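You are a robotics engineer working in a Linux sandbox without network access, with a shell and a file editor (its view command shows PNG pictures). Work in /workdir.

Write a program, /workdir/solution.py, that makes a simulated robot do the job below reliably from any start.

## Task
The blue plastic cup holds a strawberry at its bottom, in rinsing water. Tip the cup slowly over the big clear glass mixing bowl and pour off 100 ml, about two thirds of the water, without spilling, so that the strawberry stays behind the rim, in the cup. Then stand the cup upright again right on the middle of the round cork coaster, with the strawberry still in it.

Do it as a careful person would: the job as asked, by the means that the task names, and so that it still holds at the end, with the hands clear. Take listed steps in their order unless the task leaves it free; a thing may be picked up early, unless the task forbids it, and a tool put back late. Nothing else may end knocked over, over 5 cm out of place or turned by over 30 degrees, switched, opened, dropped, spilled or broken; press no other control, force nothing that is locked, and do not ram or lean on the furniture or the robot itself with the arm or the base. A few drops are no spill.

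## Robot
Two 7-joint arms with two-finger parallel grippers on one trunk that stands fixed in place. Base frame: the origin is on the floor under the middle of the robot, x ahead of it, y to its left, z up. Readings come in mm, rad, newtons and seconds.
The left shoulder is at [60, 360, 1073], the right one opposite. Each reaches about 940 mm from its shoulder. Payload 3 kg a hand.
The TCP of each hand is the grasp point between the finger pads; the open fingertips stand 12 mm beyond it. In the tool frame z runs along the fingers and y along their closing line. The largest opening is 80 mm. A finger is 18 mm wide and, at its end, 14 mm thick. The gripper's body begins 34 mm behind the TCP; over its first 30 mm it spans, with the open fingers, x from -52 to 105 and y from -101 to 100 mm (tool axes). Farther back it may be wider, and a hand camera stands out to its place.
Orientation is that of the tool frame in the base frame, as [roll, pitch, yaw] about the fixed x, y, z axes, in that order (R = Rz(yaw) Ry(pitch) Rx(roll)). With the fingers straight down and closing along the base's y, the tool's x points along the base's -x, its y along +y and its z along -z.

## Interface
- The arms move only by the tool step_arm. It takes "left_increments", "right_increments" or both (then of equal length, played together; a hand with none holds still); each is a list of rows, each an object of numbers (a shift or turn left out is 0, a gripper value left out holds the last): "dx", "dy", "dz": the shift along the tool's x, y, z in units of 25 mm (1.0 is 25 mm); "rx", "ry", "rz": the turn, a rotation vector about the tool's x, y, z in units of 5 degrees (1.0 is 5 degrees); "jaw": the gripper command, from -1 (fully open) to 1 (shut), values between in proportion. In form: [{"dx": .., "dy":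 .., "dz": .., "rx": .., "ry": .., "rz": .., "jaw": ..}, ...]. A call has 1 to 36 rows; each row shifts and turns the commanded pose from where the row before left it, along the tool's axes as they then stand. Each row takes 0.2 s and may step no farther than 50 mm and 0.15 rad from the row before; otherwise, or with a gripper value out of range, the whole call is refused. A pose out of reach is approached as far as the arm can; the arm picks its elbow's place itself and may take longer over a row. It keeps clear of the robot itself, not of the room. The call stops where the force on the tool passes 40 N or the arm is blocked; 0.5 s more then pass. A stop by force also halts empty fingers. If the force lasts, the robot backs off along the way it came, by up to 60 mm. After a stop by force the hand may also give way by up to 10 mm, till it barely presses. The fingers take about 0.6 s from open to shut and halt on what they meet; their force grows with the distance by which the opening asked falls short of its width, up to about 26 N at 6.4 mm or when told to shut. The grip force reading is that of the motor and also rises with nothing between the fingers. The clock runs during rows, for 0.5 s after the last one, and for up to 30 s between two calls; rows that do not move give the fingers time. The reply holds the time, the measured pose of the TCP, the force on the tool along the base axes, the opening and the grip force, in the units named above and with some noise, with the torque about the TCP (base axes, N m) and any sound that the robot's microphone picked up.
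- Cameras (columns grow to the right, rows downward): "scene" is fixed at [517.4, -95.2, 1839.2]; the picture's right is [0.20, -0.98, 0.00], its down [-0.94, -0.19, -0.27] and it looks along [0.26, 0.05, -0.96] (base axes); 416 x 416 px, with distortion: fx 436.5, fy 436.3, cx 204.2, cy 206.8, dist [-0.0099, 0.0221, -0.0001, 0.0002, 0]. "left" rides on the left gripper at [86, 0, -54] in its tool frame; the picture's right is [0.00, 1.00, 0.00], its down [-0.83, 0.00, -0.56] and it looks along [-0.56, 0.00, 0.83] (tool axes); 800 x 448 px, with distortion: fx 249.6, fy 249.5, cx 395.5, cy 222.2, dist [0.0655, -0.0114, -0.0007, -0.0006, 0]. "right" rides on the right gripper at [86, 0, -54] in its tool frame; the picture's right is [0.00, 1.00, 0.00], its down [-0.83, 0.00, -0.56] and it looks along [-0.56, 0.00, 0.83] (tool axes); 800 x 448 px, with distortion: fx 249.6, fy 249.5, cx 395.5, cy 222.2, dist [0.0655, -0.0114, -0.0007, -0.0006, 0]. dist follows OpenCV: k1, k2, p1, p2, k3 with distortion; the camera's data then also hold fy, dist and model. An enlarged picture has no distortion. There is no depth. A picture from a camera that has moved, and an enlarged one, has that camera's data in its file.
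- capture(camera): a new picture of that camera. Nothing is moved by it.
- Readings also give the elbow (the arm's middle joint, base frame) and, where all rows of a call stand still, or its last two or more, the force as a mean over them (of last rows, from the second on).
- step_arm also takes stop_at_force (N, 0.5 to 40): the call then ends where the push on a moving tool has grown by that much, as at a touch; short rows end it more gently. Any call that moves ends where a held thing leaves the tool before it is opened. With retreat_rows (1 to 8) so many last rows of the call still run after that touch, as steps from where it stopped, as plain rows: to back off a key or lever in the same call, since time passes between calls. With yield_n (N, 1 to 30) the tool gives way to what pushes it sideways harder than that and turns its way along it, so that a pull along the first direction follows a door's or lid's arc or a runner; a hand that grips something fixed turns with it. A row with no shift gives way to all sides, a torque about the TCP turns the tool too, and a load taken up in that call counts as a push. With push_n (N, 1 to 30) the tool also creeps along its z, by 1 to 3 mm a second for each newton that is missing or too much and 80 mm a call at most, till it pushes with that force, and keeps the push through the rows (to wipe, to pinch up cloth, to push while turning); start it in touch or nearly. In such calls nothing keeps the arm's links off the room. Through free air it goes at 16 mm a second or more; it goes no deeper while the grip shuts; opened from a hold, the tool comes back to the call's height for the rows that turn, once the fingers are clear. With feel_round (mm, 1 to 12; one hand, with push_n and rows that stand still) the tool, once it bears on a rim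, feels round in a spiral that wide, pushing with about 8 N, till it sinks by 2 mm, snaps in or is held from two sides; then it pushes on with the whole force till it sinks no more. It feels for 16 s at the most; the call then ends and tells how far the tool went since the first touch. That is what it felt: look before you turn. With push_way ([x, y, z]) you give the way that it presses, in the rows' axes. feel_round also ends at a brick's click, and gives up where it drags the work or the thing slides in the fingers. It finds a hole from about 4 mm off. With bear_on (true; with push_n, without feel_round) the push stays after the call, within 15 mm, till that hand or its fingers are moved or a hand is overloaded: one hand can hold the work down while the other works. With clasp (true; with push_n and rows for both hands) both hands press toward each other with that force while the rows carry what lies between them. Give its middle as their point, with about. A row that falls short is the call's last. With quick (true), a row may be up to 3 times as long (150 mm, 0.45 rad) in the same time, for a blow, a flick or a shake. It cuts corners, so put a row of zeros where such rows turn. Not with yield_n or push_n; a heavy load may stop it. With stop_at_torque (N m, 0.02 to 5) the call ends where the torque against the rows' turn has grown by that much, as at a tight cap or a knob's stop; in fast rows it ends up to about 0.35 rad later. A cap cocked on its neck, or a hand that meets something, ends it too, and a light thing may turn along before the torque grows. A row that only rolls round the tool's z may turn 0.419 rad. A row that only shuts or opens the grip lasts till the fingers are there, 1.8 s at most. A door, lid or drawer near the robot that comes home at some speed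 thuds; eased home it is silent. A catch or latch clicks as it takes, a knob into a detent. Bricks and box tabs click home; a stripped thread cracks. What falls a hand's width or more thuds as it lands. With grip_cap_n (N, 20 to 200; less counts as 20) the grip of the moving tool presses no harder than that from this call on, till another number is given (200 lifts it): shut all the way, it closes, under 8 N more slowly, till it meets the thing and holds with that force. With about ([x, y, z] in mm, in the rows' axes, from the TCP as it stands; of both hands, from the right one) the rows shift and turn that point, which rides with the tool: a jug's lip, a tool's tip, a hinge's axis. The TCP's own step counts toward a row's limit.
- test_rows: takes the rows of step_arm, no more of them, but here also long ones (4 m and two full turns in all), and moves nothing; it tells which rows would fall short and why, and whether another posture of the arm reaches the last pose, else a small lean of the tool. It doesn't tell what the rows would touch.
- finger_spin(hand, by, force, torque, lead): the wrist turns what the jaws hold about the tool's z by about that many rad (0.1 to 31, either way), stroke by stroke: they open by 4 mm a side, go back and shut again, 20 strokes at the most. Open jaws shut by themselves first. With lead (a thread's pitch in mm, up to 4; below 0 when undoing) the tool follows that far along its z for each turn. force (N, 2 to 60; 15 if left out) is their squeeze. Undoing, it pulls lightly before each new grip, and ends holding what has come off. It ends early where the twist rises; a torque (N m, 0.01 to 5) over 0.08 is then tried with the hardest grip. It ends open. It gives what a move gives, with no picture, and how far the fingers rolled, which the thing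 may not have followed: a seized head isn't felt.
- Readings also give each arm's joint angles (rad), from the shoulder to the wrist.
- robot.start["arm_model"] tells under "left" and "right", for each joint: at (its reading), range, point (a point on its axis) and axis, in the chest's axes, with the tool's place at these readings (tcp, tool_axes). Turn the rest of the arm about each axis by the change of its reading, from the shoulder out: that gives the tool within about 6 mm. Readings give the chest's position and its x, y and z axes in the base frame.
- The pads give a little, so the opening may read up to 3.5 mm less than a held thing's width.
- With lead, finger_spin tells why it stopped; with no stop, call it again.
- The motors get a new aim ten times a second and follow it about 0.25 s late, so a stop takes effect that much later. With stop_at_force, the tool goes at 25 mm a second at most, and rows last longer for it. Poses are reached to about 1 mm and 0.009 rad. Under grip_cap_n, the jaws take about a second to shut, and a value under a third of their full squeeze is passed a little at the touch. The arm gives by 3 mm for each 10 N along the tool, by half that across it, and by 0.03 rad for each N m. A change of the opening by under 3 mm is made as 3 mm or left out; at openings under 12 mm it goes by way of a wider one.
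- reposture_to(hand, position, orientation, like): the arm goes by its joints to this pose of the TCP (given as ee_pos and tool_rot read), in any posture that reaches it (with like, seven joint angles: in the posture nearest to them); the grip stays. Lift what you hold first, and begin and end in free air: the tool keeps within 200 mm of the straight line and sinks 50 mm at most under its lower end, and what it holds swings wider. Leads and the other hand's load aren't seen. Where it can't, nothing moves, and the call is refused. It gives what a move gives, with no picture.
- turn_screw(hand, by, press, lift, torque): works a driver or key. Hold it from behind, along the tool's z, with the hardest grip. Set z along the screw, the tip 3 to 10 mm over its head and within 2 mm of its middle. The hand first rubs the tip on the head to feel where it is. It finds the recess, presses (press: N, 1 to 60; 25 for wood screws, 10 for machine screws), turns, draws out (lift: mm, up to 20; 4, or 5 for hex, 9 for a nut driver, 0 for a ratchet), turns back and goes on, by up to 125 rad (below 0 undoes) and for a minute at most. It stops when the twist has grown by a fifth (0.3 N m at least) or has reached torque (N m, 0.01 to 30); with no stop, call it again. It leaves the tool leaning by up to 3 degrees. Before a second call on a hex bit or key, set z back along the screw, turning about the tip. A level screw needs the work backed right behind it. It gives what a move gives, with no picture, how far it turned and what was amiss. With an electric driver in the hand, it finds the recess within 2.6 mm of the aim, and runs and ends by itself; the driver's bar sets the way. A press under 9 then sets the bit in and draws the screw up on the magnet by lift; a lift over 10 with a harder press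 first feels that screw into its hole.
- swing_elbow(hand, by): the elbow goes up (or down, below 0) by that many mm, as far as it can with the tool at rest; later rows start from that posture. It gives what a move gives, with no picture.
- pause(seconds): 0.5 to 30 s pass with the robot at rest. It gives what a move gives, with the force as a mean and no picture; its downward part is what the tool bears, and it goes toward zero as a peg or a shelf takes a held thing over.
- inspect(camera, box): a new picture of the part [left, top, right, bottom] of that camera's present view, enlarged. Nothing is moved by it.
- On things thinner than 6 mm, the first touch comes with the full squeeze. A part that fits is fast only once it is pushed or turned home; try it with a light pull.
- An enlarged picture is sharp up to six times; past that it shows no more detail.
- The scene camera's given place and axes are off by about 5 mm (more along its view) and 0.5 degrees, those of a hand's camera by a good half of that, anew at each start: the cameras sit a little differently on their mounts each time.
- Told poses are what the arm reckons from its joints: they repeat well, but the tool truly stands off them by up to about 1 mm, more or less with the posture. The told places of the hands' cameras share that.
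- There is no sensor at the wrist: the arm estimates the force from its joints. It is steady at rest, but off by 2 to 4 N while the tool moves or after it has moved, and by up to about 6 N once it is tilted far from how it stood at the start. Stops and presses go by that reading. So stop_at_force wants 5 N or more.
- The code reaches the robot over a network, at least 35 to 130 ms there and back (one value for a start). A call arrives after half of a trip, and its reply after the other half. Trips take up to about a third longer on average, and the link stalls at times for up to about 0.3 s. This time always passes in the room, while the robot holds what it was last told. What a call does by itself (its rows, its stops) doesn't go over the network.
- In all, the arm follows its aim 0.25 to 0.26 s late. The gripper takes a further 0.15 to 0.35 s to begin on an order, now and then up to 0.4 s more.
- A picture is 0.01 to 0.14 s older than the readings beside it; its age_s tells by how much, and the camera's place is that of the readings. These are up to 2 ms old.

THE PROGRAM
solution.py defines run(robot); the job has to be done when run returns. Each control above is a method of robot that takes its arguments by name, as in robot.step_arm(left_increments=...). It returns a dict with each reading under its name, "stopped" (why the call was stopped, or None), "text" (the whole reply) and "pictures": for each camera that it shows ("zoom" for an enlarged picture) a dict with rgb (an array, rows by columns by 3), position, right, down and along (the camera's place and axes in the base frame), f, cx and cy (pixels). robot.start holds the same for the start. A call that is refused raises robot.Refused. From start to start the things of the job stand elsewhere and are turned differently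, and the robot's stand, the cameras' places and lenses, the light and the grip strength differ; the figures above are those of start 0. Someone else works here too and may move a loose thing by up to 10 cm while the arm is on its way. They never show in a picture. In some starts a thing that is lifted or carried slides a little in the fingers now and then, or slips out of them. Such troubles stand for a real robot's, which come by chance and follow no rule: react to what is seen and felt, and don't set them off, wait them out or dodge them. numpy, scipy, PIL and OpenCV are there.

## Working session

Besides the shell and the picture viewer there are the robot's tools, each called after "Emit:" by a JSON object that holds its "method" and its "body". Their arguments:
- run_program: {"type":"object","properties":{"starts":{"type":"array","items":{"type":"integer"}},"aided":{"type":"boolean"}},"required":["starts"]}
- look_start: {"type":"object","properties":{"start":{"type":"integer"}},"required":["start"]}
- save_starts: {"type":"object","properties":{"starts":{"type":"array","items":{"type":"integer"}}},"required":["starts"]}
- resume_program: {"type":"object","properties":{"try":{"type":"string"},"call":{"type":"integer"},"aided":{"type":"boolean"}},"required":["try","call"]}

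Start 0 reads:
time_s: 0.0
left_ee_pos: [584.8, 162.7, 1195.1]
left_tool_rot: [-3.141, 0.0, -3.142]
left_contact_force: [0.0, 0.0, 0.0]
left_ft_torque: [0.0, 0.0, 0.0]
left_finger_gap: 79.9
left_gripper_force: 0.1
left_joint angles: [0.272, -0.009, 0.086, 1.759, 0.0, 1.389, 0.36]
left_elbow: [134.9, 331.9, 1389.9]
right_ee_pos: [514.6, -226.3, 1190.9]
right_tool_rot: [-3.141, 0.0, 3.14]
right_contact_force: [0.0, 0.0, 0.0]
right_ft_torque: [0.0, 0.0, 0.0]
right_finger_gap: 79.9
right_gripper_force: 0.1
right_joint angles: [0.106, -0.281, 0.159, 2.063, 0.044, 1.356, 0.25]
right_elbow: [48.9, -347.9, 1398.9]
chest position: [0.0, 0.0, 1073.0]
chest axes: [[1.0, -0.0004, 0.0], [0.0004, 1.0, 0.0], [0.0, 0.0, 1.0]]
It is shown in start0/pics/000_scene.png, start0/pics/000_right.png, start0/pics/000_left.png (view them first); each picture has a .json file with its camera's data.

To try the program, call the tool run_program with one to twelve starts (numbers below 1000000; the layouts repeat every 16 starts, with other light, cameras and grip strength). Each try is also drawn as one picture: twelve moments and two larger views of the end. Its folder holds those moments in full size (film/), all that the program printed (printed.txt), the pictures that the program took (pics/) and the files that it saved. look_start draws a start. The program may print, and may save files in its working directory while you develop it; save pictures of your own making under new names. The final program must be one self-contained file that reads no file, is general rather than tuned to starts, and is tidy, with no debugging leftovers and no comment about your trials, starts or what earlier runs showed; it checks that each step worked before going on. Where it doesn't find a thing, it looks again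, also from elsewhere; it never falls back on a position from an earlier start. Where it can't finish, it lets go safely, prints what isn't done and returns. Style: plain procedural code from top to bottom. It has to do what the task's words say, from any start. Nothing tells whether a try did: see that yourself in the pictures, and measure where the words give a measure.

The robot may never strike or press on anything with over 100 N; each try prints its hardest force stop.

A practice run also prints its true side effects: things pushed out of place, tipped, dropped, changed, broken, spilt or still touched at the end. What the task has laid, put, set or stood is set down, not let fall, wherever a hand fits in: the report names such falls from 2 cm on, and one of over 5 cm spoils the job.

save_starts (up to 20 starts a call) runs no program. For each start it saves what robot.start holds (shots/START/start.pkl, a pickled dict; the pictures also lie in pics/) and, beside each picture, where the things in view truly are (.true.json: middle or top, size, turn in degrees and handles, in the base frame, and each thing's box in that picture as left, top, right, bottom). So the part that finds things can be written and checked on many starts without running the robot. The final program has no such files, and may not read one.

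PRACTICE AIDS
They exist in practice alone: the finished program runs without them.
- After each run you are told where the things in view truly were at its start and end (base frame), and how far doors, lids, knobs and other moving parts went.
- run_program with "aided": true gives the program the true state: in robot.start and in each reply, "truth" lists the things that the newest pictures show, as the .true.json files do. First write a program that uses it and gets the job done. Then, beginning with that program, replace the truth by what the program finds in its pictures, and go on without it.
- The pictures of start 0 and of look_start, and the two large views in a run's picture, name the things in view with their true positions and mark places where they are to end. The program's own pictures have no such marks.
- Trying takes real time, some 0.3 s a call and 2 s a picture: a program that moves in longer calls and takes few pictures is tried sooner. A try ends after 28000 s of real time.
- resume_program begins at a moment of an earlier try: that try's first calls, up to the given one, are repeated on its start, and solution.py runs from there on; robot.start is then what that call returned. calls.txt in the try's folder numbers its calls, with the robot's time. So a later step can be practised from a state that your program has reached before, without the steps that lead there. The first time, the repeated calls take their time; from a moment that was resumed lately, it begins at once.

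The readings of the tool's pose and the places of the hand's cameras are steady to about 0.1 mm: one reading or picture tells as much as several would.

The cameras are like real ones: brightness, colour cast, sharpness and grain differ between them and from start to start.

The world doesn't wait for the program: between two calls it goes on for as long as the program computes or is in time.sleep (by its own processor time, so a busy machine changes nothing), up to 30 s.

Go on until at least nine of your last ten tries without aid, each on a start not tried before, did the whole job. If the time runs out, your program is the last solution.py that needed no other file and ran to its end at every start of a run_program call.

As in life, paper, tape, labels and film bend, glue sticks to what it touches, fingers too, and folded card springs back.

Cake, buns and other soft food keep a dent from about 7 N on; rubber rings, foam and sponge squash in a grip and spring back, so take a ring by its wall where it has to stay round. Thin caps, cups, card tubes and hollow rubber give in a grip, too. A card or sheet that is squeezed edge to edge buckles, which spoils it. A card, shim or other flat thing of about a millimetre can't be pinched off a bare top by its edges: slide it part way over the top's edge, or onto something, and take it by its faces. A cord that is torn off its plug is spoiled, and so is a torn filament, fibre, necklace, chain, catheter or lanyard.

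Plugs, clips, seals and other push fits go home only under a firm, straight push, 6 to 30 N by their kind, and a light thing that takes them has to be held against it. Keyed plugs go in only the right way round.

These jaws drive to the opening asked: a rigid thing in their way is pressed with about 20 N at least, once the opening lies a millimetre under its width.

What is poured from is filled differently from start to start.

```bash
cd /workdir; ls -laR . | head -50; cat start0/pics/*.json; nproc; free -g; python3 -V; pip list 2>/dev/null | head -50
```

```text
.:
total 16
drwxr-xr-x  4 agent agent 4096 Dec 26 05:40 .
drwxr-xr-x 22 root  root  4096 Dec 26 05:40 ..
drwxr-xr-x  2 agent agent 4096 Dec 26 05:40 pics
drwxr-xr-x  3 agent agent 4096 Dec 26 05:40 start0

./pics:
total 8
drwxr-xr-x 2 agent agent 4096 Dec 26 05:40 .
drwxr-xr-x 4 agent agent 4096 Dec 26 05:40 ..

./start0:
total 12
drwxr-xr-x 3 agent agent 4096 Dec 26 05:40 .
drwxr-xr-x 4 agent agent 4096 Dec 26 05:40 ..
drwxr-xr-x 2 agent agent 4096 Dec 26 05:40 pics

./start0/pics:
total 1276
drwxr-xr-x 2 agent agent   4096 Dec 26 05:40 .
drwxr-xr-x 3 agent agent   4096 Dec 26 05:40 ..
-rw-r--r-- 1 agent agent    263 Jan  1  1970 000_left.json
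-rw-r--r-- 1 agent agent 478913 Jan  1  1970 000_left.png
-rw-r--r-- 1 agent agent    276 Jan  1  1970 000_right.json
-rw-r--r-- 1 agent agent 545775 Jan  1  1970 000_right.png
-rw-r--r-- 1 agent agent    275 Jan  1  1970 000_scene.json
-rw-r--r-- 1 agent agent 255618 Jan  1  1970 000_scene.png
{"position": [498.4, 162.8, 1248.7], "right": [0.0001, 1.0, 0.0], "down": [0.8257, -0.0, 0.564], "along": [0.564, -0.0, -0.8257], "f": 249.6, "cx": 395.5, "cy": 222.2, "fy": 249.5, "dist": [0.0655, -0.0114, -0.0007, -0.0006, 0], "model": "radial", "age_s": 0.044}{"position": [428.6, -227.0, 1245.4], "right": [0.0006, 1.0, -0.0002], "down": [0.8263, -0.0004, 0.5632], "along": [0.5632, -0.0005, -0.8263], "f": 249.6, "cx": 395.5, "cy": 222.2, "fy": 249.5, "dist": [0.0655, -0.0114, -0.0007, -0.0006, 0], "model": "radial", "age_s": 0.053}{"position": [517.4, -95.2, 1839.2], "right": [0.2008, -0.9796, 0.0], "down": [-0.9439, -0.1935, -0.2677], "along": [0.2623, 0.0538, -0.9635], "f": 436.5, "cx": 204.2, "cy": 206.8, "fy": 436.3, "dist": [-0.0099, 0.0221, -0.0001, 0.0002, 0], "model": "radial", "age_s": 0.068}2
               total        used        free      shared  buff/cache   available
Mem:               3           0           3           0           0           3
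Swap:              0           0           0
Python 3.13.15
```

View /workdir/start0/pics/000_scene.png

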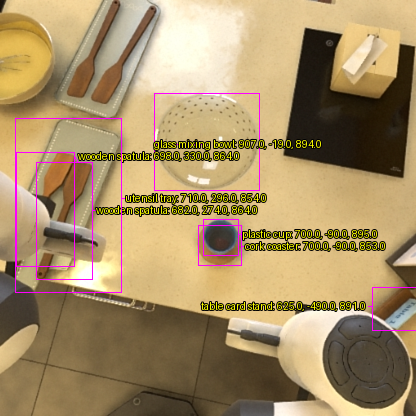

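View /workdir/start0/pics/000_right.png

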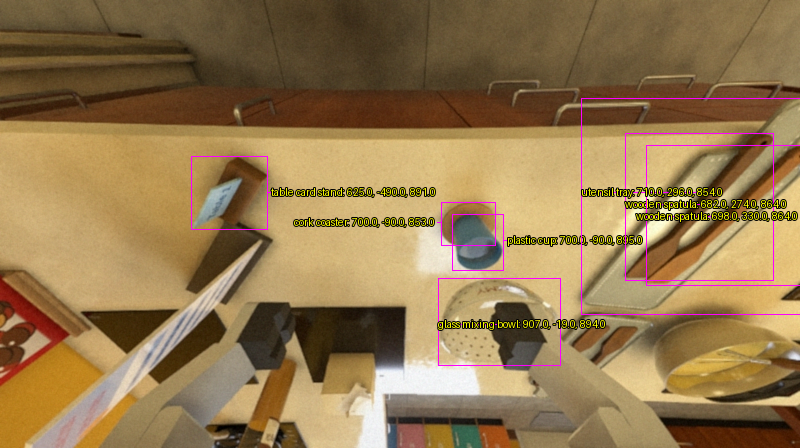

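View /workdir/start0/pics/000_left.png

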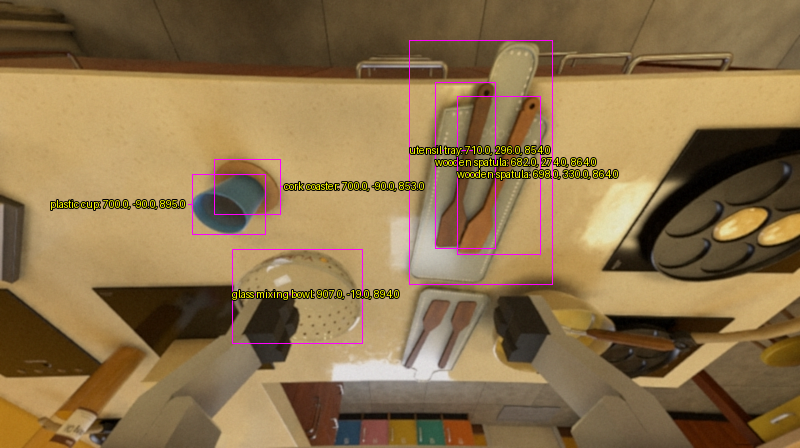

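Emit:
{"method": "save_starts", "body": {"starts": [0,1,2,3,4,5,6,7,8,9,10,11,12,13,14,15,16,17,18,19]}}

```text
shots/0: start.pkl, pics/000_scene.true.json, pics/000_right.true.json, pics/000_left.true.json
shots/1: start.pkl, pics/000_scene.true.json, pics/000_right.true.json, pics/000_left.true.json
shots/2: start.pkl, pics/000_scene.true.json, pics/000_right.true.json, pics/000_left.true.json
shots/3: start.pkl, pics/000_scene.true.json, pics/000_right.true.json, pics/000_left.true.json
shots/4: start.pkl, pics/000_scene.true.json, pics/000_right.true.json, pics/000_left.true.json
shots/5: start.pkl, pics/000_scene.true.json, pics/000_right.true.json, pics/000_left.true.json
shots/6: start.pkl, pics/000_scene.true.json, pics/000_right.true.json, pics/000_left.true.json
shots/7: start.pkl, pics/000_scene.true.json, pics/000_right.true.json, pics/000_left.true.json
shots/8: start.pkl, pics/000_scene.true.json, pics/000_right.true.json, pics/000_left.true.json
shots/9: start.pkl, pics/000_scene.true.json, pics/000_right.true.json, pics/000_left.true.json
shots/10: start.pkl, pics/000_scene.true.json, pics/000_right.true.json, pics/000_left.true.json
shots/11: start.pkl, pics/000_scene.true.json, pics/000_right.true.json, pics/000_left.true.json
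shots/12: start.pkl, pics/000_scene.true.json, pics/000_right.true.json, pics/000_left.true.json
shots/13: start.pkl, pics/000_scene.true.json, pics/000_right.true.json, pics/000_left.true.json
shots/14: start.pkl, pics/000_scene.true.json, pics/000_right.true.json, pics/000_left.true.json
shots/15: start.pkl, pics/000_scene.true.json, pics/000_right.true.json, pics/000_left.true.json
shots/16: start.pkl, pics/000_scene.true.json, pics/000_right.true.json, pics/000_left.true.json
shots/17: start.pkl, pics/000_scene.true.json, pics/000_right.true.json, pics/000_left.true.json
shots/18: start.pkl, pics/000_scene.true.json, pics/000_right.true.json, pics/000_left.true.json
shots/19: start.pkl, pics/000_scene.true.json, pics/000_right.true.json, pics/000_left.true.json
```

```bash
cd /workdir; ls -R shots/0; cat shots/0/pics/000_scene.true.json; python3 -c "
import pickle
d=pickle.load(open('shots/0/start.pkl','rb'))
for k,v in d.items():
    if k=='pictures':
        for c,p in v.items():
            print(c,{kk:(vv if kk!='rgb' else vv.shape) for kk,vv in p.items()})
    else: print(k,':',v)
"; python3 -c "
import cv2,scipy,numpy,PIL;print(cv2.__version__,scipy.__version__,numpy.__version__,PIL.__version__)"; python3 -c "import matplotlib" ; python3 -c "import mujoco"; python3 -c "import torch"
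```

```text
shots/0:
pics
start.pkl

shots/0/pics:
000_left.json
000_left.png
000_left.true.json
000_right.json
000_right.png
000_right.true.json
000_scene.json
000_scene.png
000_scene.true.json
{"time_s": 0.0, "things": [{"name": "plastic cup", "centre": [700.0, -90.0, 895.0], "size": [72.0, 72.0, 78.0], "yaw": 180.0, "tilt": 0, "foot_top_z": [856.0, 934.0], "box": [203, 219, 238, 255]}, {"name": "glass mixing bowl", "centre": [907.0, -19.0, 894.0], "size": [228.0, 222.0, 89.0], "yaw": -86.0, "tilt": 0, "foot_top_z": [850.0, 939.0], "box": [154, 93, 259, 190]}, {"name": "wooden spatula", "centre": [682.0, 274.0, 864.0], "size": [288.0, 46.0, 11.0], "yaw": -4.0, "tilt": 0, "foot_top_z": [859.0, 870.0], "box": [36, 162, 92, 279]}, {"name": "wooden spatula", "centre": [698.0, 330.0, 864.0], "size": [288.0, 46.0, 11.0], "yaw": -8.0, "tilt": 0, "foot_top_z": [859.0, 870.0], "box": [16, 152, 74, 266]}, {"name": "utensil tray", "centre": [710.0, 296.0, 854.0], "size": [430.0, 164.0, 9.0], "yaw": -6.0, "tilt": 0, "foot_top_z": [850.0, 859.0], "box": [15, 118, 121, 292]}, {"name": "cork coaster", "centre": [700.0, -90.0, 853.0], "size": [100.0, 100.0, 6.0], "yaw": 180.0, "tilt": 0, "foot_top_z": [850.0, 856.0], "box": [198, 225, 241, 265]}, {"name": "table card stand", "centre": [625.0, -490.0, 891.0], "size": [110.0, 50.0, 82.0], "yaw": 140.0, "tilt": 0, "foot_top_z": [850.0, 932.0], "box": [372, 287, 417, 330]}]}stopped : None
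text : time_s: 0.0
left_ee_pos: [584.8, 162.7, 1195.1]
left_tool_rot: [-3.141, 0.0, -3.142]
left_contact_force: [0.0, 0.0, 0.0]
left_ft_torque: [0.0, 0.0, 0.0]
left_finger_gap: 79.9
left_gripper_force: 0.1
left_joint angles: [0.272, -0.009, 0.086, 1.759, 0.0, 1.389, 0.36]
left_elbow: [134.9, 331.9, 1389.9]
right_ee_pos: [514.6, -226.3, 1190.9]
right_tool_rot: [-3.141, 0.0, 3.14]
right_contact_force: [0.0, 0.0, 0.0]
right_ft_torque: [0.0, 0.0, 0.0]
right_finger_gap: 79.9
right_gripper_force: 0.1
right_joint angles: [0.106, -0.281, 0.159, 2.063, 0.044, 1.356, 0.25]
right_elbow: [48.9, -347.9, 1398.9]
chest position: [0.0, 0.0, 1073.0]
chest axes: [[1.0, -0.0004, 0.0], [0.0004, 1.0, 0.0], [0.0, 0.0, 1.0]]
time_s : 0.0
left_ee_pos : [584.8, 162.7, 1195.1]
left_tool_rot : [-3.141, 0.0, -3.142]
left_contact_force : [0.0, 0.0, 0.0]
left_ft_torque : [0.0, 0.0, 0.0]
left_finger_gap : 79.9
left_gripper_force : 0.1
left_joint angles : [0.272, -0.009, 0.086, 1.759, 0.0, 1.389, 0.36]
left_elbow : [134.9, 331.9, 1389.9]
right_ee_pos : [514.6, -226.3, 1190.9]
right_tool_rot : [-3.141, 0.0, 3.14]
right_contact_force : [0.0, 0.0, 0.0]
right_ft_torque : [0.0, 0.0, 0.0]
right_finger_gap : 79.9
right_gripper_force : 0.1
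right_joint angles : [0.106, -0.281, 0.159, 2.063, 0.044, 1.356, 0.25]
right_elbow : [48.9, -347.9, 1398.9]
chest position : [0.0, 0.0, 1073.0]
chest axes : [[1.0, -0.0004, 0.0], [0.0004, 1.0, 0.0], [0.0, 0.0, 1.0]]
scene {'position': array([ 517.4,  -95.2, 1839.2]), 'right': array([ 0.2008, -0.9796,  0.    ]), 'down': array([-0.9439, -0.1935, -0.2677]), 'along': array([ 0.2623,  0.0538, -0.9635]), 'f': 436.5, 'cx': 204.2, 'cy': 206.8, 'fy': 436.3, 'dist': array([-0.0099,  0.0221, -0.0001,  0.0002,  0.    ]), 'model': 'radial', 'age_s': 0.068, 'rgb': (416, 416, 3)}
right {'position': array([ 428.6, -227. , 1245.4]), 'right': array([ 6.e-04,  1.e+00, -2.e-04]), 'down': array([ 8.263e-01, -4.000e-04,  5.632e-01]), 'along': array([ 5.632e-01, -5.000e-04, -8.263e-01]), 'f': 249.6, 'cx': 395.5, 'cy': 222.2, 'fy': 249.5, 'dist': array([ 0.0655, -0.0114, -0.0007, -0.0006,  0.    ]), 'model': 'radial', 'age_s': 0.053, 'rgb': (448, 800, 3)}
left {'position': array([ 498.4,  162.8, 1248.7]), 'right': array([1.e-04, 1.e+00, 0.e+00]), 'down': array([ 0.8257, -0.    ,  0.564 ]), 'along': array([ 0.564 , -0.    , -0.8257]), 'f': 249.6, 'cx': 395.5, 'cy': 222.2, 'fy': 249.5, 'dist': array([ 0.0655, -0.0114, -0.0007, -0.0006,  0.    ]), 'model': 'radial', 'age_s': 0.044, 'rgb': (448, 800, 3)}
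arm_model : {'left': {'at': [0.27262, -0.00855, 0.08639, 1.75929, 0.0007, 1.38998, 0.35884], 'range': [[-2.86234, 2.86234], [-1.72788, 1.72788], [-2.86234, 2.86234], [0.10472, 3.03687], [-2.86234, 2.86234], [-0.57596, 3.12414], [-3.64774, 2.07694]], 'point': [[60.0, 360.0, 0.0], [60.0, 360.0, 0.0], [57.4, 360.7, 316.0], [134.6, 331.7, 316.7], [502.2, 193.8, 329.2], [502.2, 193.8, 329.2], [584.6, 162.9, 222.2]], 'axis': [[0.0, 0.0, -1.0], [0.2693, 0.9631, 0.0], [0.0083, -0.0023, -1.0], [0.3514, 0.9362, 0.0007], [-0.9212, 0.3456, 0.1789], [0.3512, 0.9363, 0.0], [-0.0009, 0.0003, 1.0]], 'slides': [False, False, False, False, False, False, False], 'tcp': [584.7, 162.8, 122.2], 'tool_axes': [[-1.0, 0.0001, -0.0009], [0.0001, 1.0, -0.0003], [0.0009, -0.0003, -1.0]]}, 'right': {'at': [0.10594, -0.2803, 0.1583, 2.06298, 0.04416, 1.35577, 0.24923], 'range': [[-2.86234, 2.86234], [-1.72788, 1.72788], [-2.86234, 2.86234], [0.10472, 3.03687], [-2.86234, 2.86234], [-0.57596, 3.12414], [-3.64774, 2.07694]], 'point': [[60.0, -360.0, 0.0], [60.0, -360.0, 0.0], [-26.9, -369.2, 303.7], [49.6, -348.0, 326.2], [429.3, -247.8, 324.8], [429.3, -247.8, 324.8], [514.6, -226.2, 217.8]], 'axis': [[0.0, 0.0, 1.0], [-0.1057, 0.9944, 0.0], [-0.275, -0.0292, 0.961], [-0.2551, 0.9659, -0.0436], [0.9469, 0.2404, -0.2133], [-0.2462, 0.9692, -0.0005], [0.0001, -0.0005, -1.0]], 'slides': [False, False, False, False, False, False, False], 'tcp': [514.6, -226.2, 117.8], 'tool_axes': [[-1.0, 0.0005, -0.0001], [0.0005, 1.0, -0.0005], [0.0001, -0.0005, -1.0]]}}
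4.12.0 1.16.1 2.3.5 12.3.0Traceback (most recent call last):
  File "<string>", line 1, in <module>
    import matplotlib
ModuleNotFoundError: No module named 'matplotlib'
Traceback (most recent call last):
  File "<string>", line 1, in <module>
    import torch
ModuleNotFoundError: No module named 'torch'
```

```bash
cd /workdir; cat > tools_common.py <<'E'
import pickle, json, numpy as np, cv2
def load(s):
    return pickle.load(open(f'shots/{s}/start.pkl','rb'))
def truth(s):
    T={}
    for c in ['scene','left','right']:
        for t in json.load(open(f'shots/{s}/pics/000_{c}.true.json'))['things']:
            T[(t['name'],tuple(t['centre']))]=t
    return list(T.values())
E
python3 -c "
from tools_common import *
for s in range(20):
    d=load(s)
    print('---',s,d['left_ee_pos'],d['right_ee_pos'],d['chest position'],d['pictures']['scene']['position'],d['pictures']['scene']['f'], d['pictures']['left']['f'])
    for t in truth(s): print('   ',t['name'],t['centre'],t['size'],t['yaw'],t['foot_top_z'])
ims=[load(s)['pictures']['scene']['rgb'] for s in range(20)]
print([i.shape for i in ims])
for k in range(0,20,10):
  rows=[np.hstack(ims[k+i*5:k+i*5+5]) for i in range(2)]
  cv2.imwrite(f'/tmp/sc{k}.png',np.vstack(rows)[:,:,::-1])
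"
```

```text
--- 0 [584.8, 162.7, 1195.1] [514.6, -226.3, 1190.9] [0.0, 0.0, 1073.0] [ 517.4  -95.2 1839.2] 436.5 249.6
    plastic cup [700.0, -90.0, 895.0] [72.0, 72.0, 78.0] 180.0 [856.0, 934.0]
    glass mixing bowl [907.0, -19.0, 894.0] [228.0, 222.0, 89.0] -86.0 [850.0, 939.0]
    wooden spatula [682.0, 274.0, 864.0] [288.0, 46.0, 11.0] -4.0 [859.0, 870.0]
    wooden spatula [698.0, 330.0, 864.0] [288.0, 46.0, 11.0] -8.0 [859.0, 870.0]
    utensil tray [710.0, 296.0, 854.0] [430.0, 164.0, 9.0] -6.0 [850.0, 859.0]
    cork coaster [700.0, -90.0, 853.0] [100.0, 100.0, 6.0] 180.0 [850.0, 856.0]
    table card stand [625.0, -490.0, 891.0] [110.0, 50.0, 82.0] 140.0 [850.0, 932.0]
--- 1 [491.0, 183.5, 1202.4] [537.0, -252.4, 1185.5] [-0.1, -0.0, 1073.0] [ 673.8 -217.9 1864. ] 500.9 249.6
    plastic cup [700.0, -140.0, 895.0] [72.0, 72.0, 78.0] 180.0 [856.0, 934.0]
    glass mixing bowl [917.0, -33.0, 894.0] [228.0, 222.0, 89.0] -15.0 [850.0, 939.0]
    cork coaster [700.0, -140.0, 853.0] [100.0, 100.0, 6.0] 180.0 [850.0, 856.0]
    wooden spatula [682.0, 224.0, 864.0] [288.0, 46.0, 11.0] -4.0 [859.0, 870.0]
    wooden spatula [698.0, 280.0, 864.0] [288.0, 46.0, 11.0] -8.0 [859.0, 870.0]
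    utensil tray [710.0, 246.0, 854.0] [430.0, 164.0, 9.0] -6.0 [850.0, 859.0]
    table card stand [625.0, -540.0, 891.0] [110.0, 50.0, 82.0] 140.0 [850.0, 932.0]
--- 2 [563.7, 95.5, 1239.9] [498.3, -315.0, 1277.0] [0.1, -0.2, 1073.1] [ 425.7 -114.  1835.9] 456.5 249.6
    plastic cup [700.0, -190.0, 895.0] [72.0, 72.0, 78.0] 180.0 [856.0, 934.0]
    glass mixing bowl [904.0, -97.0, 894.0] [228.0, 222.0, 89.0] 91.0 [850.0, 939.0]
    wooden spatula [682.0, 174.0, 864.0] [288.0, 46.0, 11.0] -4.0 [859.0, 870.0]
    wooden spatula [698.0, 230.0, 864.0] [288.0, 46.0, 11.0] -8.0 [859.0, 870.0]
    utensil tray [710.0, 197.0, 854.0] [430.0, 164.0, 9.0] -6.0 [850.0, 859.0]
--- 3 [592.6, 263.0, 1266.4] [465.7, -249.8, 1206.3] [0.1, -0.1, 1073.0] [ 673.2   41.6 1924.3] 550.8 249.6
    plastic cup [700.0, -90.0, 895.0] [72.0, 72.0, 78.0] 180.0 [856.0, 934.0]
    glass mixing bowl [919.0, -30.0, 894.0] [228.0, 222.0, 89.0] -8.0 [850.0, 939.0]
    wooden spatula [682.0, 274.0, 864.0] [288.0, 46.0, 11.0] -4.0 [859.0, 870.0]
    wooden spatula [698.0, 330.0, 864.0] [288.0, 46.0, 11.0] -8.0 [859.0, 870.0]
    utensil tray [710.0, 296.0, 854.0] [430.0, 164.0, 9.0] -6.0 [850.0, 859.0]
    table card stand [625.0, -490.0, 891.0] [110.0, 50.0, 82.0] 140.0 [850.0, 932.0]
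--- 4 [580.7, 128.3, 1237.5] [546.2, -319.2, 1273.7] [-0.1, 0.1, 1073.0] [ 677.8  -18.5 1895.9] 478.8 249.6
    plastic cup [700.0, -140.0, 895.0] [72.0, 72.0, 78.0] 180.0 [856.0, 934.0]
    glass mixing bowl [915.0, -76.0, 894.0] [228.0, 222.0, 89.0] -116.0 [850.0, 939.0]
    wooden spatula [682.0, 224.0, 864.0] [288.0, 46.0, 11.0] -4.0 [859.0, 870.0]
    wooden spatula [698.0, 280.0, 864.0] [288.0, 46.0, 11.0] -8.0 [859.0, 870.0]
    utensil tray [710.0, 246.0, 854.0] [430.0, 164.0, 9.0] -6.0 [850.0, 859.0]
--- 5 [552.1, 90.6, 1180.7] [449.9, -369.4, 1255.6] [0.0, -0.0, 1073.0] [ 676.6 -126.6 1939.6] 482.0 249.6
    plastic cup [700.0, -190.0, 895.0] [72.0, 72.0, 78.0] 180.0 [856.0, 934.0]
    glass mixing bowl [907.0, -124.0, 894.0] [228.0, 222.0, 89.0] 70.0 [850.0, 939.0]
    wooden spatula [682.0, 174.0, 864.0] [288.0, 46.0, 11.0] -4.0 [859.0, 870.0]
    wooden spatula [698.0, 230.0, 864.0] [288.0, 46.0, 11.0] -8.0 [859.0, 870.0]
    utensil tray [710.0, 197.0, 854.0] [430.0, 164.0, 9.0] -6.0 [850.0, 859.0]
--- 6 [617.7, 161.2, 1265.2] [538.5, -308.1, 1177.1] [-0.1, -0.0, 1072.8] [ 581.3  117.7 1850. ] 476.7 249.6
    plastic cup [700.0, -140.0, 895.0] [72.0, 72.0, 78.0] 180.0 [856.0, 934.0]
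    glass mixing bowl [919.0, -59.0, 894.0] [228.0, 222.0, 89.0] 104.0 [850.0, 939.0]
    table card stand [625.0, -540.0, 891.0] [110.0, 50.0, 82.0] 140.0 [850.0, 932.0]
    cork coaster [700.0, -140.0, 853.0] [100.0, 100.0, 6.0] 180.0 [850.0, 856.0]
    wooden spatula [682.0, 224.0, 864.0] [288.0, 46.0, 11.0] -4.0 [859.0, 870.0]
    wooden spatula [698.0, 280.0, 864.0] [288.0, 46.0, 11.0] -8.0 [859.0, 870.0]
    utensil tray [710.0, 247.0, 854.0] [430.0, 164.0, 9.0] -6.0 [850.0, 859.0]
--- 7 [568.7, 199.4, 1199.8] [516.5, -349.5, 1212.3] [0.2, -0.0, 1073.1] [ 634.4  -21.  1893.1] 507.2 249.6
    plastic cup [700.0, -140.0, 895.0] [72.0, 72.0, 78.0] 180.0 [856.0, 934.0]
    glass mixing bowl [891.0, -55.0, 894.0] [228.0, 222.0, 89.0] 83.0 [850.0, 939.0]
    wooden spatula [682.0, 224.0, 864.0] [288.0, 46.0, 11.0] -4.0 [859.0, 870.0]
    wooden spatula [698.0, 280.0, 864.0] [288.0, 46.0, 11.0] -8.0 [859.0, 870.0]
    utensil tray [710.0, 247.0, 854.0] [430.0, 164.0, 9.0] -6.0 [850.0, 859.0]
    table card stand [625.0, -540.0, 891.0] [110.0, 50.0, 82.0] 140.0 [850.0, 932.0]
--- 8 [668.6, 161.2, 1169.9] [500.9, -202.7, 1261.3] [-0.0, 0.0, 1073.1] [ 944.8 -199.  1832.7] 515.2 249.6
    plastic cup [700.0, -90.0, 895.0] [72.0, 72.0, 78.0] 180.0 [856.0, 934.0]
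    glass mixing bowl [911.0, -17.0, 894.0] [228.0, 222.0, 89.0] -6.0 [850.0, 939.0]
    wooden spatula [682.0, 274.0, 864.0] [288.0, 46.0, 11.0] -4.0 [859.0, 870.0]
    utensil tray [710.0, 297.0, 854.0] [430.0, 164.0, 9.0] -6.0 [850.0, 859.0]
    wooden spatula [698.0, 330.0, 864.0] [288.0, 46.0, 11.0] -8.0 [859.0, 870.0]
    cork coaster [700.0, -90.0, 853.0] [100.0, 100.0, 6.0] 180.0 [850.0, 856.0]
--- 9 [575.1, 226.2, 1269.0] [479.3, -275.4, 1274.6] [-0.1, -0.0, 1073.0] [ 613.2 -196.3 1911.2] 550.8 249.6
    plastic cup [700.0, -90.0, 895.0] [72.0, 72.0, 78.0] 180.0 [856.0, 934.0]
    glass mixing bowl [917.0, -13.0, 894.0] [228.0, 222.0, 89.0] 93.0 [850.0, 939.0]
    wooden spatula [682.0, 274.0, 864.0] [288.0, 46.0, 11.0] -4.0 [859.0, 870.0]
    wooden spatula [698.0, 330.0, 864.0] [288.0, 46.0, 11.0] -8.0 [859.0, 870.0]
    utensil tray [710.0, 296.0, 854.0] [430.0, 164.0, 9.0] -6.0 [850.0, 859.0]
--- 10 [471.8, 113.9, 1269.0] [604.8, -349.3, 1232.2] [0.0, 0.0, 1072.9] [ 643.7  -53.8 1923.7] 458.6 249.6
    plastic cup [700.0, -140.0, 895.0] [72.0, 72.0, 78.0] 180.0 [856.0, 934.0]
    glass mixing bowl [910.0, -34.0, 894.0] [228.0, 222.0, 89.0] -8.0 [850.0, 939.0]
    table card stand [625.0, -540.0, 891.0] [110.0, 50.0, 82.0] 140.0 [850.0, 932.0]
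    class sign [799.0, -622.0, 1007.0] [235.0, 85.0, 314.0] 141.0 [850.0, 1164.0]
    cork coaster [700.0, -140.0, 853.0] [100.0, 100.0, 6.0] 180.0 [850.0, 856.0]
--- 11 [510.1, 242.1, 1184.5] [484.0, -206.0, 1194.4] [0.1, -0.1, 1073.0] [ 524.  -214.8 1817.5] 535.0 249.6
    plastic cup [700.0, -90.0, 895.0] [72.0, 72.0, 78.0] 180.0 [856.0, 934.0]
    glass mixing bowl [904.0, 7.0, 894.0] [228.0, 222.0, 89.0] -1.0 [850.0, 939.0]
    wooden spatula [682.0, 274.0, 864.0] [288.0, 46.0, 11.0] -4.0 [859.0, 870.0]
    wooden spatula [698.0, 330.0, 864.0] [288.0, 46.0, 11.0] -8.0 [859.0, 870.0]
    utensil tray [710.0, 296.0, 854.0] [430.0, 164.0, 9.0] -6.0 [850.0, 859.0]
    cork coaster [700.0, -90.0, 853.0] [100.0, 100.0, 6.0] 180.0 [850.0, 856.0]
--- 12 [533.9, 114.9, 1218.2] [482.4, -256.9, 1248.4] [-0.1, -0.1, 1073.0] [ 708.1 -104.  1900.6] 460.4 249.6
    plastic cup [700.0, -190.0, 895.0] [72.0, 72.0, 78.0] 180.0 [856.0, 934.0]
    glass mixing bowl [920.0, -100.0, 894.0] [228.0, 222.0, 89.0] -61.0 [850.0, 939.0]
    wooden spatula [682.0, 174.0, 864.0] [288.0, 46.0, 11.0] -4.0 [859.0, 870.0]
    wooden spatula [698.0, 230.0, 864.0] [288.0, 46.0, 11.0] -8.0 [859.0, 870.0]
    utensil tray [710.0, 196.0, 854.0] [430.0, 164.0, 9.0] -6.0 [850.0, 859.0]
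--- 13 [546.3, 147.3, 1234.0] [538.0, -276.6, 1194.2] [0.1, 0.1, 1073.0] [ 473.1 -224.5 1806.6] 495.7 249.6
    plastic cup [700.0, -140.0, 895.0] [72.0, 72.0, 78.0] 180.0 [856.0, 934.0]
    glass mixing bowl [887.0, -39.0, 894.0] [228.0, 222.0, 89.0] 88.0 [850.0, 939.0]
    cork coaster [700.0, -140.0, 853.0] [100.0, 100.0, 6.0] 180.0 [850.0, 856.0]
    wooden spatula [682.0, 224.0, 864.0] [288.0, 46.0, 11.0] -4.0 [859.0, 870.0]
    wooden spatula [698.0, 280.0, 864.0] [288.0, 46.0, 11.0] -8.0 [859.0, 870.0]
    table card stand [625.0, -540.0, 891.0] [110.0, 50.0, 82.0] 140.0 [850.0, 932.0]
    utensil tray [710.0, 247.0, 854.0] [430.0, 164.0, 9.0] -6.0 [850.0, 859.0]
--- 14 [471.3, 114.7, 1258.5] [605.7, -320.1, 1215.2] [-0.1, 0.0, 1073.0] [ 915.5 -124.6 1901.2] 458.8 249.6
    plastic cup [700.0, -140.0, 895.0] [72.0, 72.0, 78.0] 180.0 [856.0, 934.0]
    glass mixing bowl [903.0, -62.0, 894.0] [228.0, 222.0, 89.0] -13.0 [850.0, 939.0]
    table card stand [625.0, -540.0, 891.0] [110.0, 50.0, 82.0] 140.0 [850.0, 932.0]
    cork coaster [700.0, -140.0, 853.0] [100.0, 100.0, 6.0] 180.0 [850.0, 856.0]
    class sign [799.0, -622.0, 1007.0] [235.0, 85.0, 314.0] 141.0 [850.0, 1164.0]
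--- 15 [467.0, 131.5, 1243.8] [464.0, -265.0, 1256.5] [-0.1, 0.0, 1073.0] [ 590.6   82.4 1889.7] 498.7 249.6
    plastic cup [700.0, -190.0, 895.0] [72.0, 72.0, 78.0] 180.0 [856.0, 934.0]
    glass mixing bowl [919.0, -101.0, 894.0] [228.0, 222.0, 89.0] -12.0 [850.0, 939.0]
    wooden spatula [682.0, 174.0, 864.0] [288.0, 46.0, 11.0] -4.0 [859.0, 870.0]
--- 16 [472.0, 211.4, 1243.4] [484.8, -191.7, 1200.2] [0.1, 0.1, 1073.1] [ 476.4  -23.7 1854.2] 450.4 249.6
    plastic cup [700.0, -90.0, 895.0] [72.0, 72.0, 78.0] 180.0 [856.0, 934.0]
    glass mixing bowl [907.0, -19.0, 894.0] [228.0, 222.0, 89.0] -86.0 [850.0, 939.0]
    cork coaster [700.0, -90.0, 853.0] [100.0, 100.0, 6.0] 180.0 [850.0, 856.0]
    wooden spatula [682.0, 274.0, 864.0] [288.0, 46.0, 11.0] -4.0 [859.0, 870.0]
--- 17 [529.3, 165.5, 1255.2] [448.1, -295.8, 1208.3] [-0.1, -0.1, 1072.9] [ 561.4  -13.5 1905.3] 478.2 249.6
    plastic cup [700.0, -140.0, 895.0] [72.0, 72.0, 78.0] 180.0 [856.0, 934.0]
    glass mixing bowl [917.0, -33.0, 894.0] [228.0, 222.0, 89.0] -15.0 [850.0, 939.0]
    wooden spatula [682.0, 224.0, 864.0] [288.0, 46.0, 11.0] -4.0 [859.0, 870.0]
    wooden spatula [698.0, 280.0, 864.0] [288.0, 46.0, 11.0] -8.0 [859.0, 870.0]
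--- 18 [606.7, 156.0, 1176.0] [542.2, -332.7, 1279.1] [0.0, -0.1, 1073.1] [4.6930e+02 8.0000e-01 2.2118e+03] 550.8 249.6
    plastic cup [700.0, -190.0, 895.0] [72.0, 72.0, 78.0] 180.0 [856.0, 934.0]
    glass mixing bowl [904.0, -97.0, 894.0] [228.0, 222.0, 89.0] 91.0 [850.0, 939.0]
    wooden spatula [682.0, 174.0, 864.0] [288.0, 46.0, 11.0] -4.0 [859.0, 870.0]
    wooden spatula [698.0, 230.0, 864.0] [288.0, 46.0, 11.0] -8.0 [859.0, 870.0]
    utensil tray [710.0, 196.0, 854.0] [430.0, 164.0, 9.0] -6.0 [850.0, 859.0]
--- 19 [630.8, 250.9, 1214.9] [524.9, -256.5, 1181.3] [0.0, 0.2, 1073.0] [ 650.4   47.9 1871.8] 550.8 249.6
    plastic cup [700.0, -90.0, 895.0] [72.0, 72.0, 78.0] 180.0 [856.0, 934.0]
    glass mixing bowl [919.0, -30.0, 894.0] [228.0, 222.0, 89.0] -8.0 [850.0, 939.0]
    wooden spatula [682.0, 274.0, 864.0] [288.0, 46.0, 11.0] -4.0 [859.0, 870.0]
    wooden spatula [698.0, 330.0, 864.0] [288.0, 46.0, 11.0] -8.0 [859.0, 870.0]
    utensil tray [710.0, 296.0, 854.0] [430.0, 164.0, 9.0] -6.0 [850.0, 859.0]
    table card stand [625.0, -490.0, 891.0] [110.0, 50.0, 82.0] 140.0 [850.0, 932.0]
    cork coaster [700.0, -90.0, 853.0] [100.0, 100.0, 6.0] 180.0 [850.0, 856.0]
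[(416, 416, 3), (416, 416, 3), (416, 416, 3), (416, 416, 3), (416, 416, 3), (416, 416, 3), (416, 416, 3), (416, 416, 3), (416, 416, 3), (416, 416, 3), (416, 416, 3), (416, 416, 3), (416, 416, 3), (416, 416, 3), (416, 416, 3), (416, 416, 3), (416, 416, 3), (416, 416, 3), (416, 416, 3), (416, 416, 3)]
```

View /tmp/sc0.png

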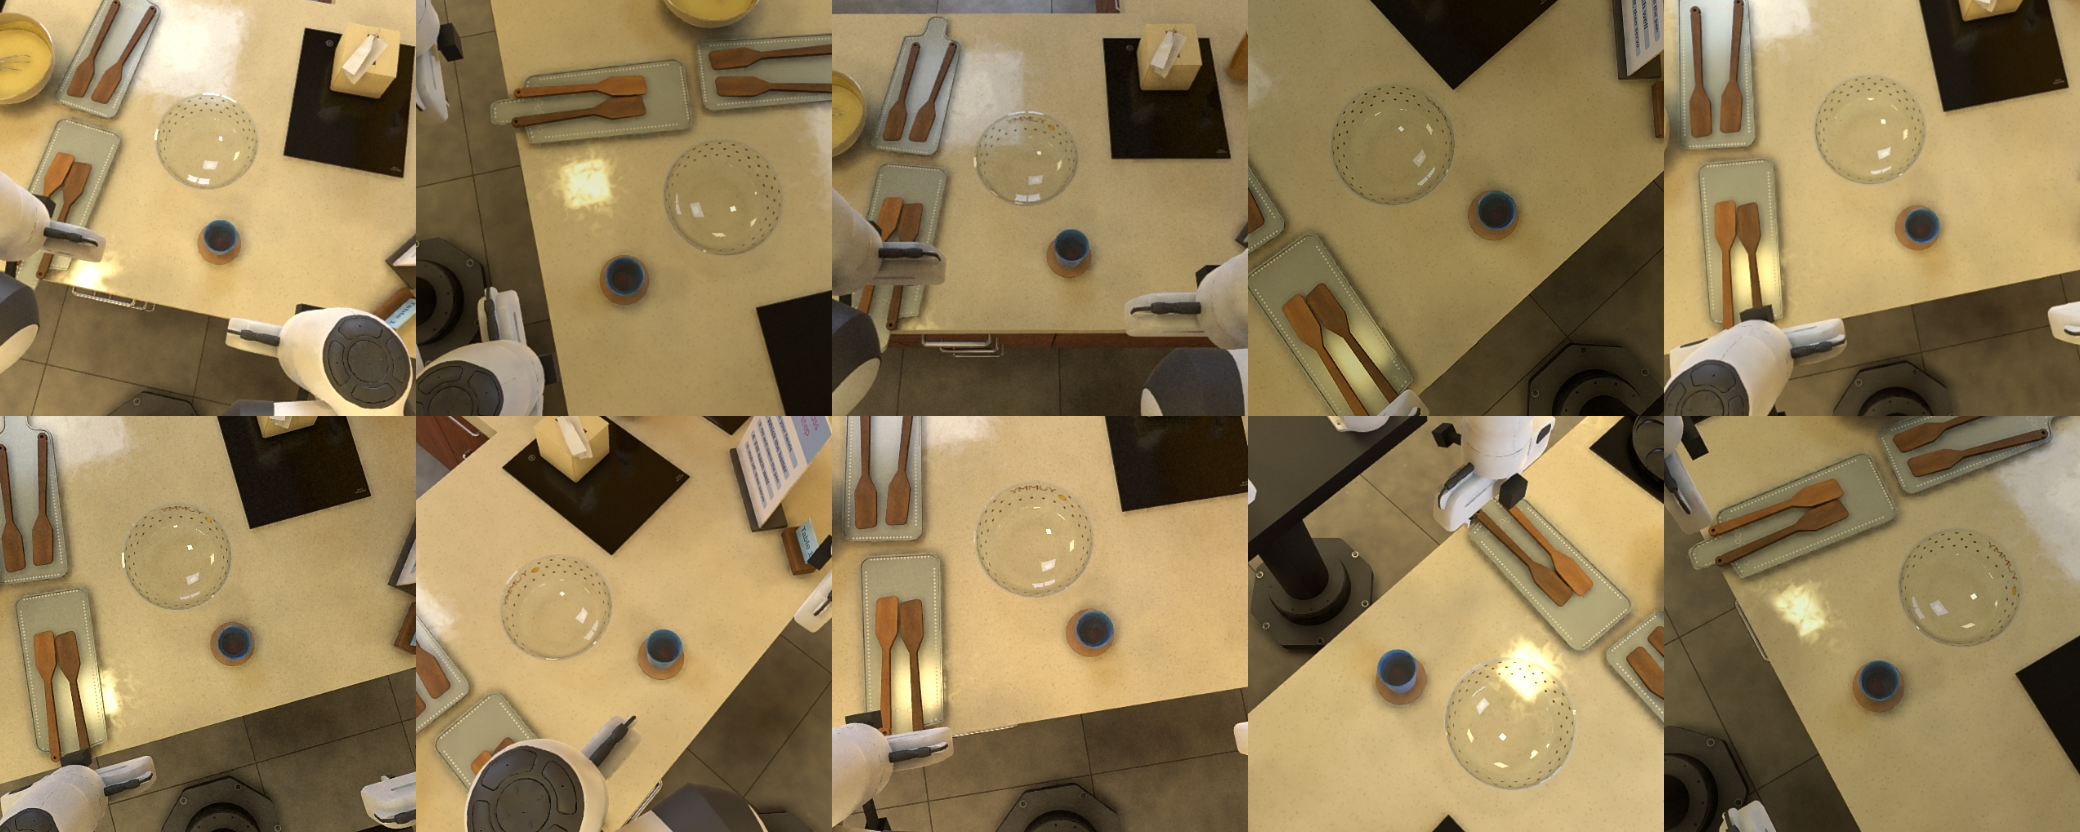

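View /tmp/sc10.png

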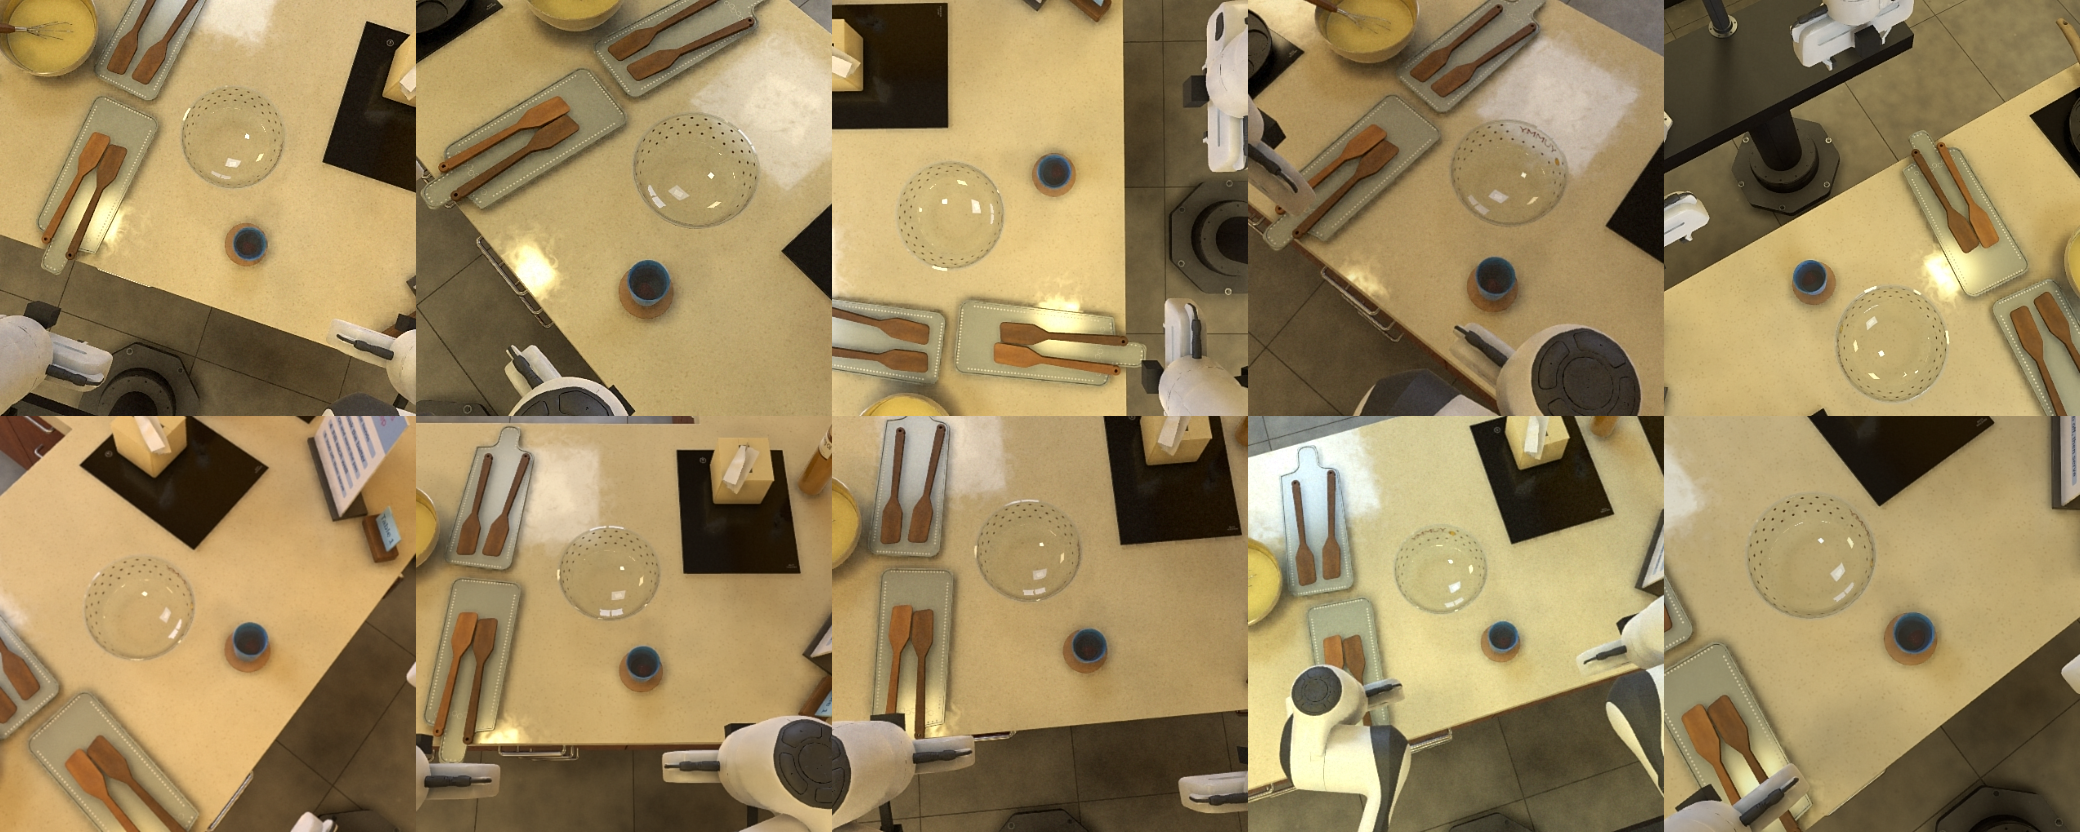

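```bash
cd /workdir; cat > lib_move.py <<'E'
import numpy as np, cv2, json
from scipy.spatial.transform import Rotation as Rot

def pose(r, hand):
    return np.array(r[hand + '_ee_pos'], float), Rot.from_euler('xyz', r[hand + '_tool_rot']).as_matrix()

def tool_axes(heading, dip):
    z = np.array([np.cos(heading) * np.cos(dip), np.sin(heading) * np.cos(dip), -np.sin(dip)])
    y = np.array([np.sin(heading), -np.cos(heading), 0.0])
    return np.column_stack([np.cross(y, z), y, z])

def rows_through(p, R, poses):
    rows = []
    for q, S in poses:
        d = R.T @ (q - p) / 25.0
        w = np.degrees(Rot.from_matrix(R.T @ S).as_rotvec()) / 5.0
        rows.append(dict(zip(('dx', 'dy', 'dz', 'rx', 'ry', 'rz'), map(float, [*d, *w]))))
        p, R = q, S
    return rows

def line(p, R, q, S, mm=40, rad=0.12):
    w = Rot.from_matrix(R.T @ S).as_rotvec()
    n = max(1, int(np.ceil(max(np.linalg.norm(q - p) / mm, np.linalg.norm(w) / rad))))
    return [(p + (q - p) * k / n, R @ Rot.from_rotvec(w * k / n).as_matrix()) for k in range(1, n + 1)]

def go(robot, r, hand, q, S, mm=40, rad=0.12, **kw):
    p, R = pose(r, hand)
    rows = rows_through(p, R, line(p, R, np.array(q, float), S, mm, rad))
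    for i in range(0, len(rows), 36):
        r = robot.step_arm(**{hand + '_increments': rows[i:i + 36]}, **kw)
    p, R = pose(r, hand)
    print('go', hand, np.round(q), 'err', np.round(p - q, 1), np.round(Rot.from_matrix(R.T @ S).magnitude(), 3), r['stopped'], r[hand + '_joint angles'], r[hand+'_contact_force'])
    return r
E
cat lib_move.py > solution.py; cat >> solution.py <<'E'

def run(robot):
    r = robot.start
    print(r.get('truth'))
    a = robot.inspect(camera='scene', box=[185, 205, 255, 275])
    print(a['text'], list(a.keys()), {k: (v if k != 'rgb' else v.shape) for k, v in a['pictures']['zoom'].items()})
    p, R = pose(r, 'right')
    print(R, tool_axes(0, np.pi/2))
    r = go(robot, r, 'right', [600, -150, 1050], R)
    print(r['text'], list(r['pictures'].keys()))
    a = robot.capture(camera='right')
    r = go(robot, r, 'right', [730, -90, 1020], R)
    a = robot.capture(camera='right')
    a = robot.capture(camera='left')
    a = robot.inspect(camera='right', box=[320, 80, 480, 240])
    r = go(robot, r, 'right', [560, -150, 1100], R)
    # half turn so that the camera is on the far side
    for yaw in (np.pi/2, -np.pi/2):
        S = Rot.from_euler('z', yaw).as_matrix() @ R
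        p, R0 = pose(r, 'right')
        t = robot.test_rows(right_increments=rows_through(p, R0, line(p, R0, p, S) + line(p, S, p, Rot.from_euler('z', yaw).as_matrix() @ S)))
        print(t['text'])
E
```

```text
(no output)
```

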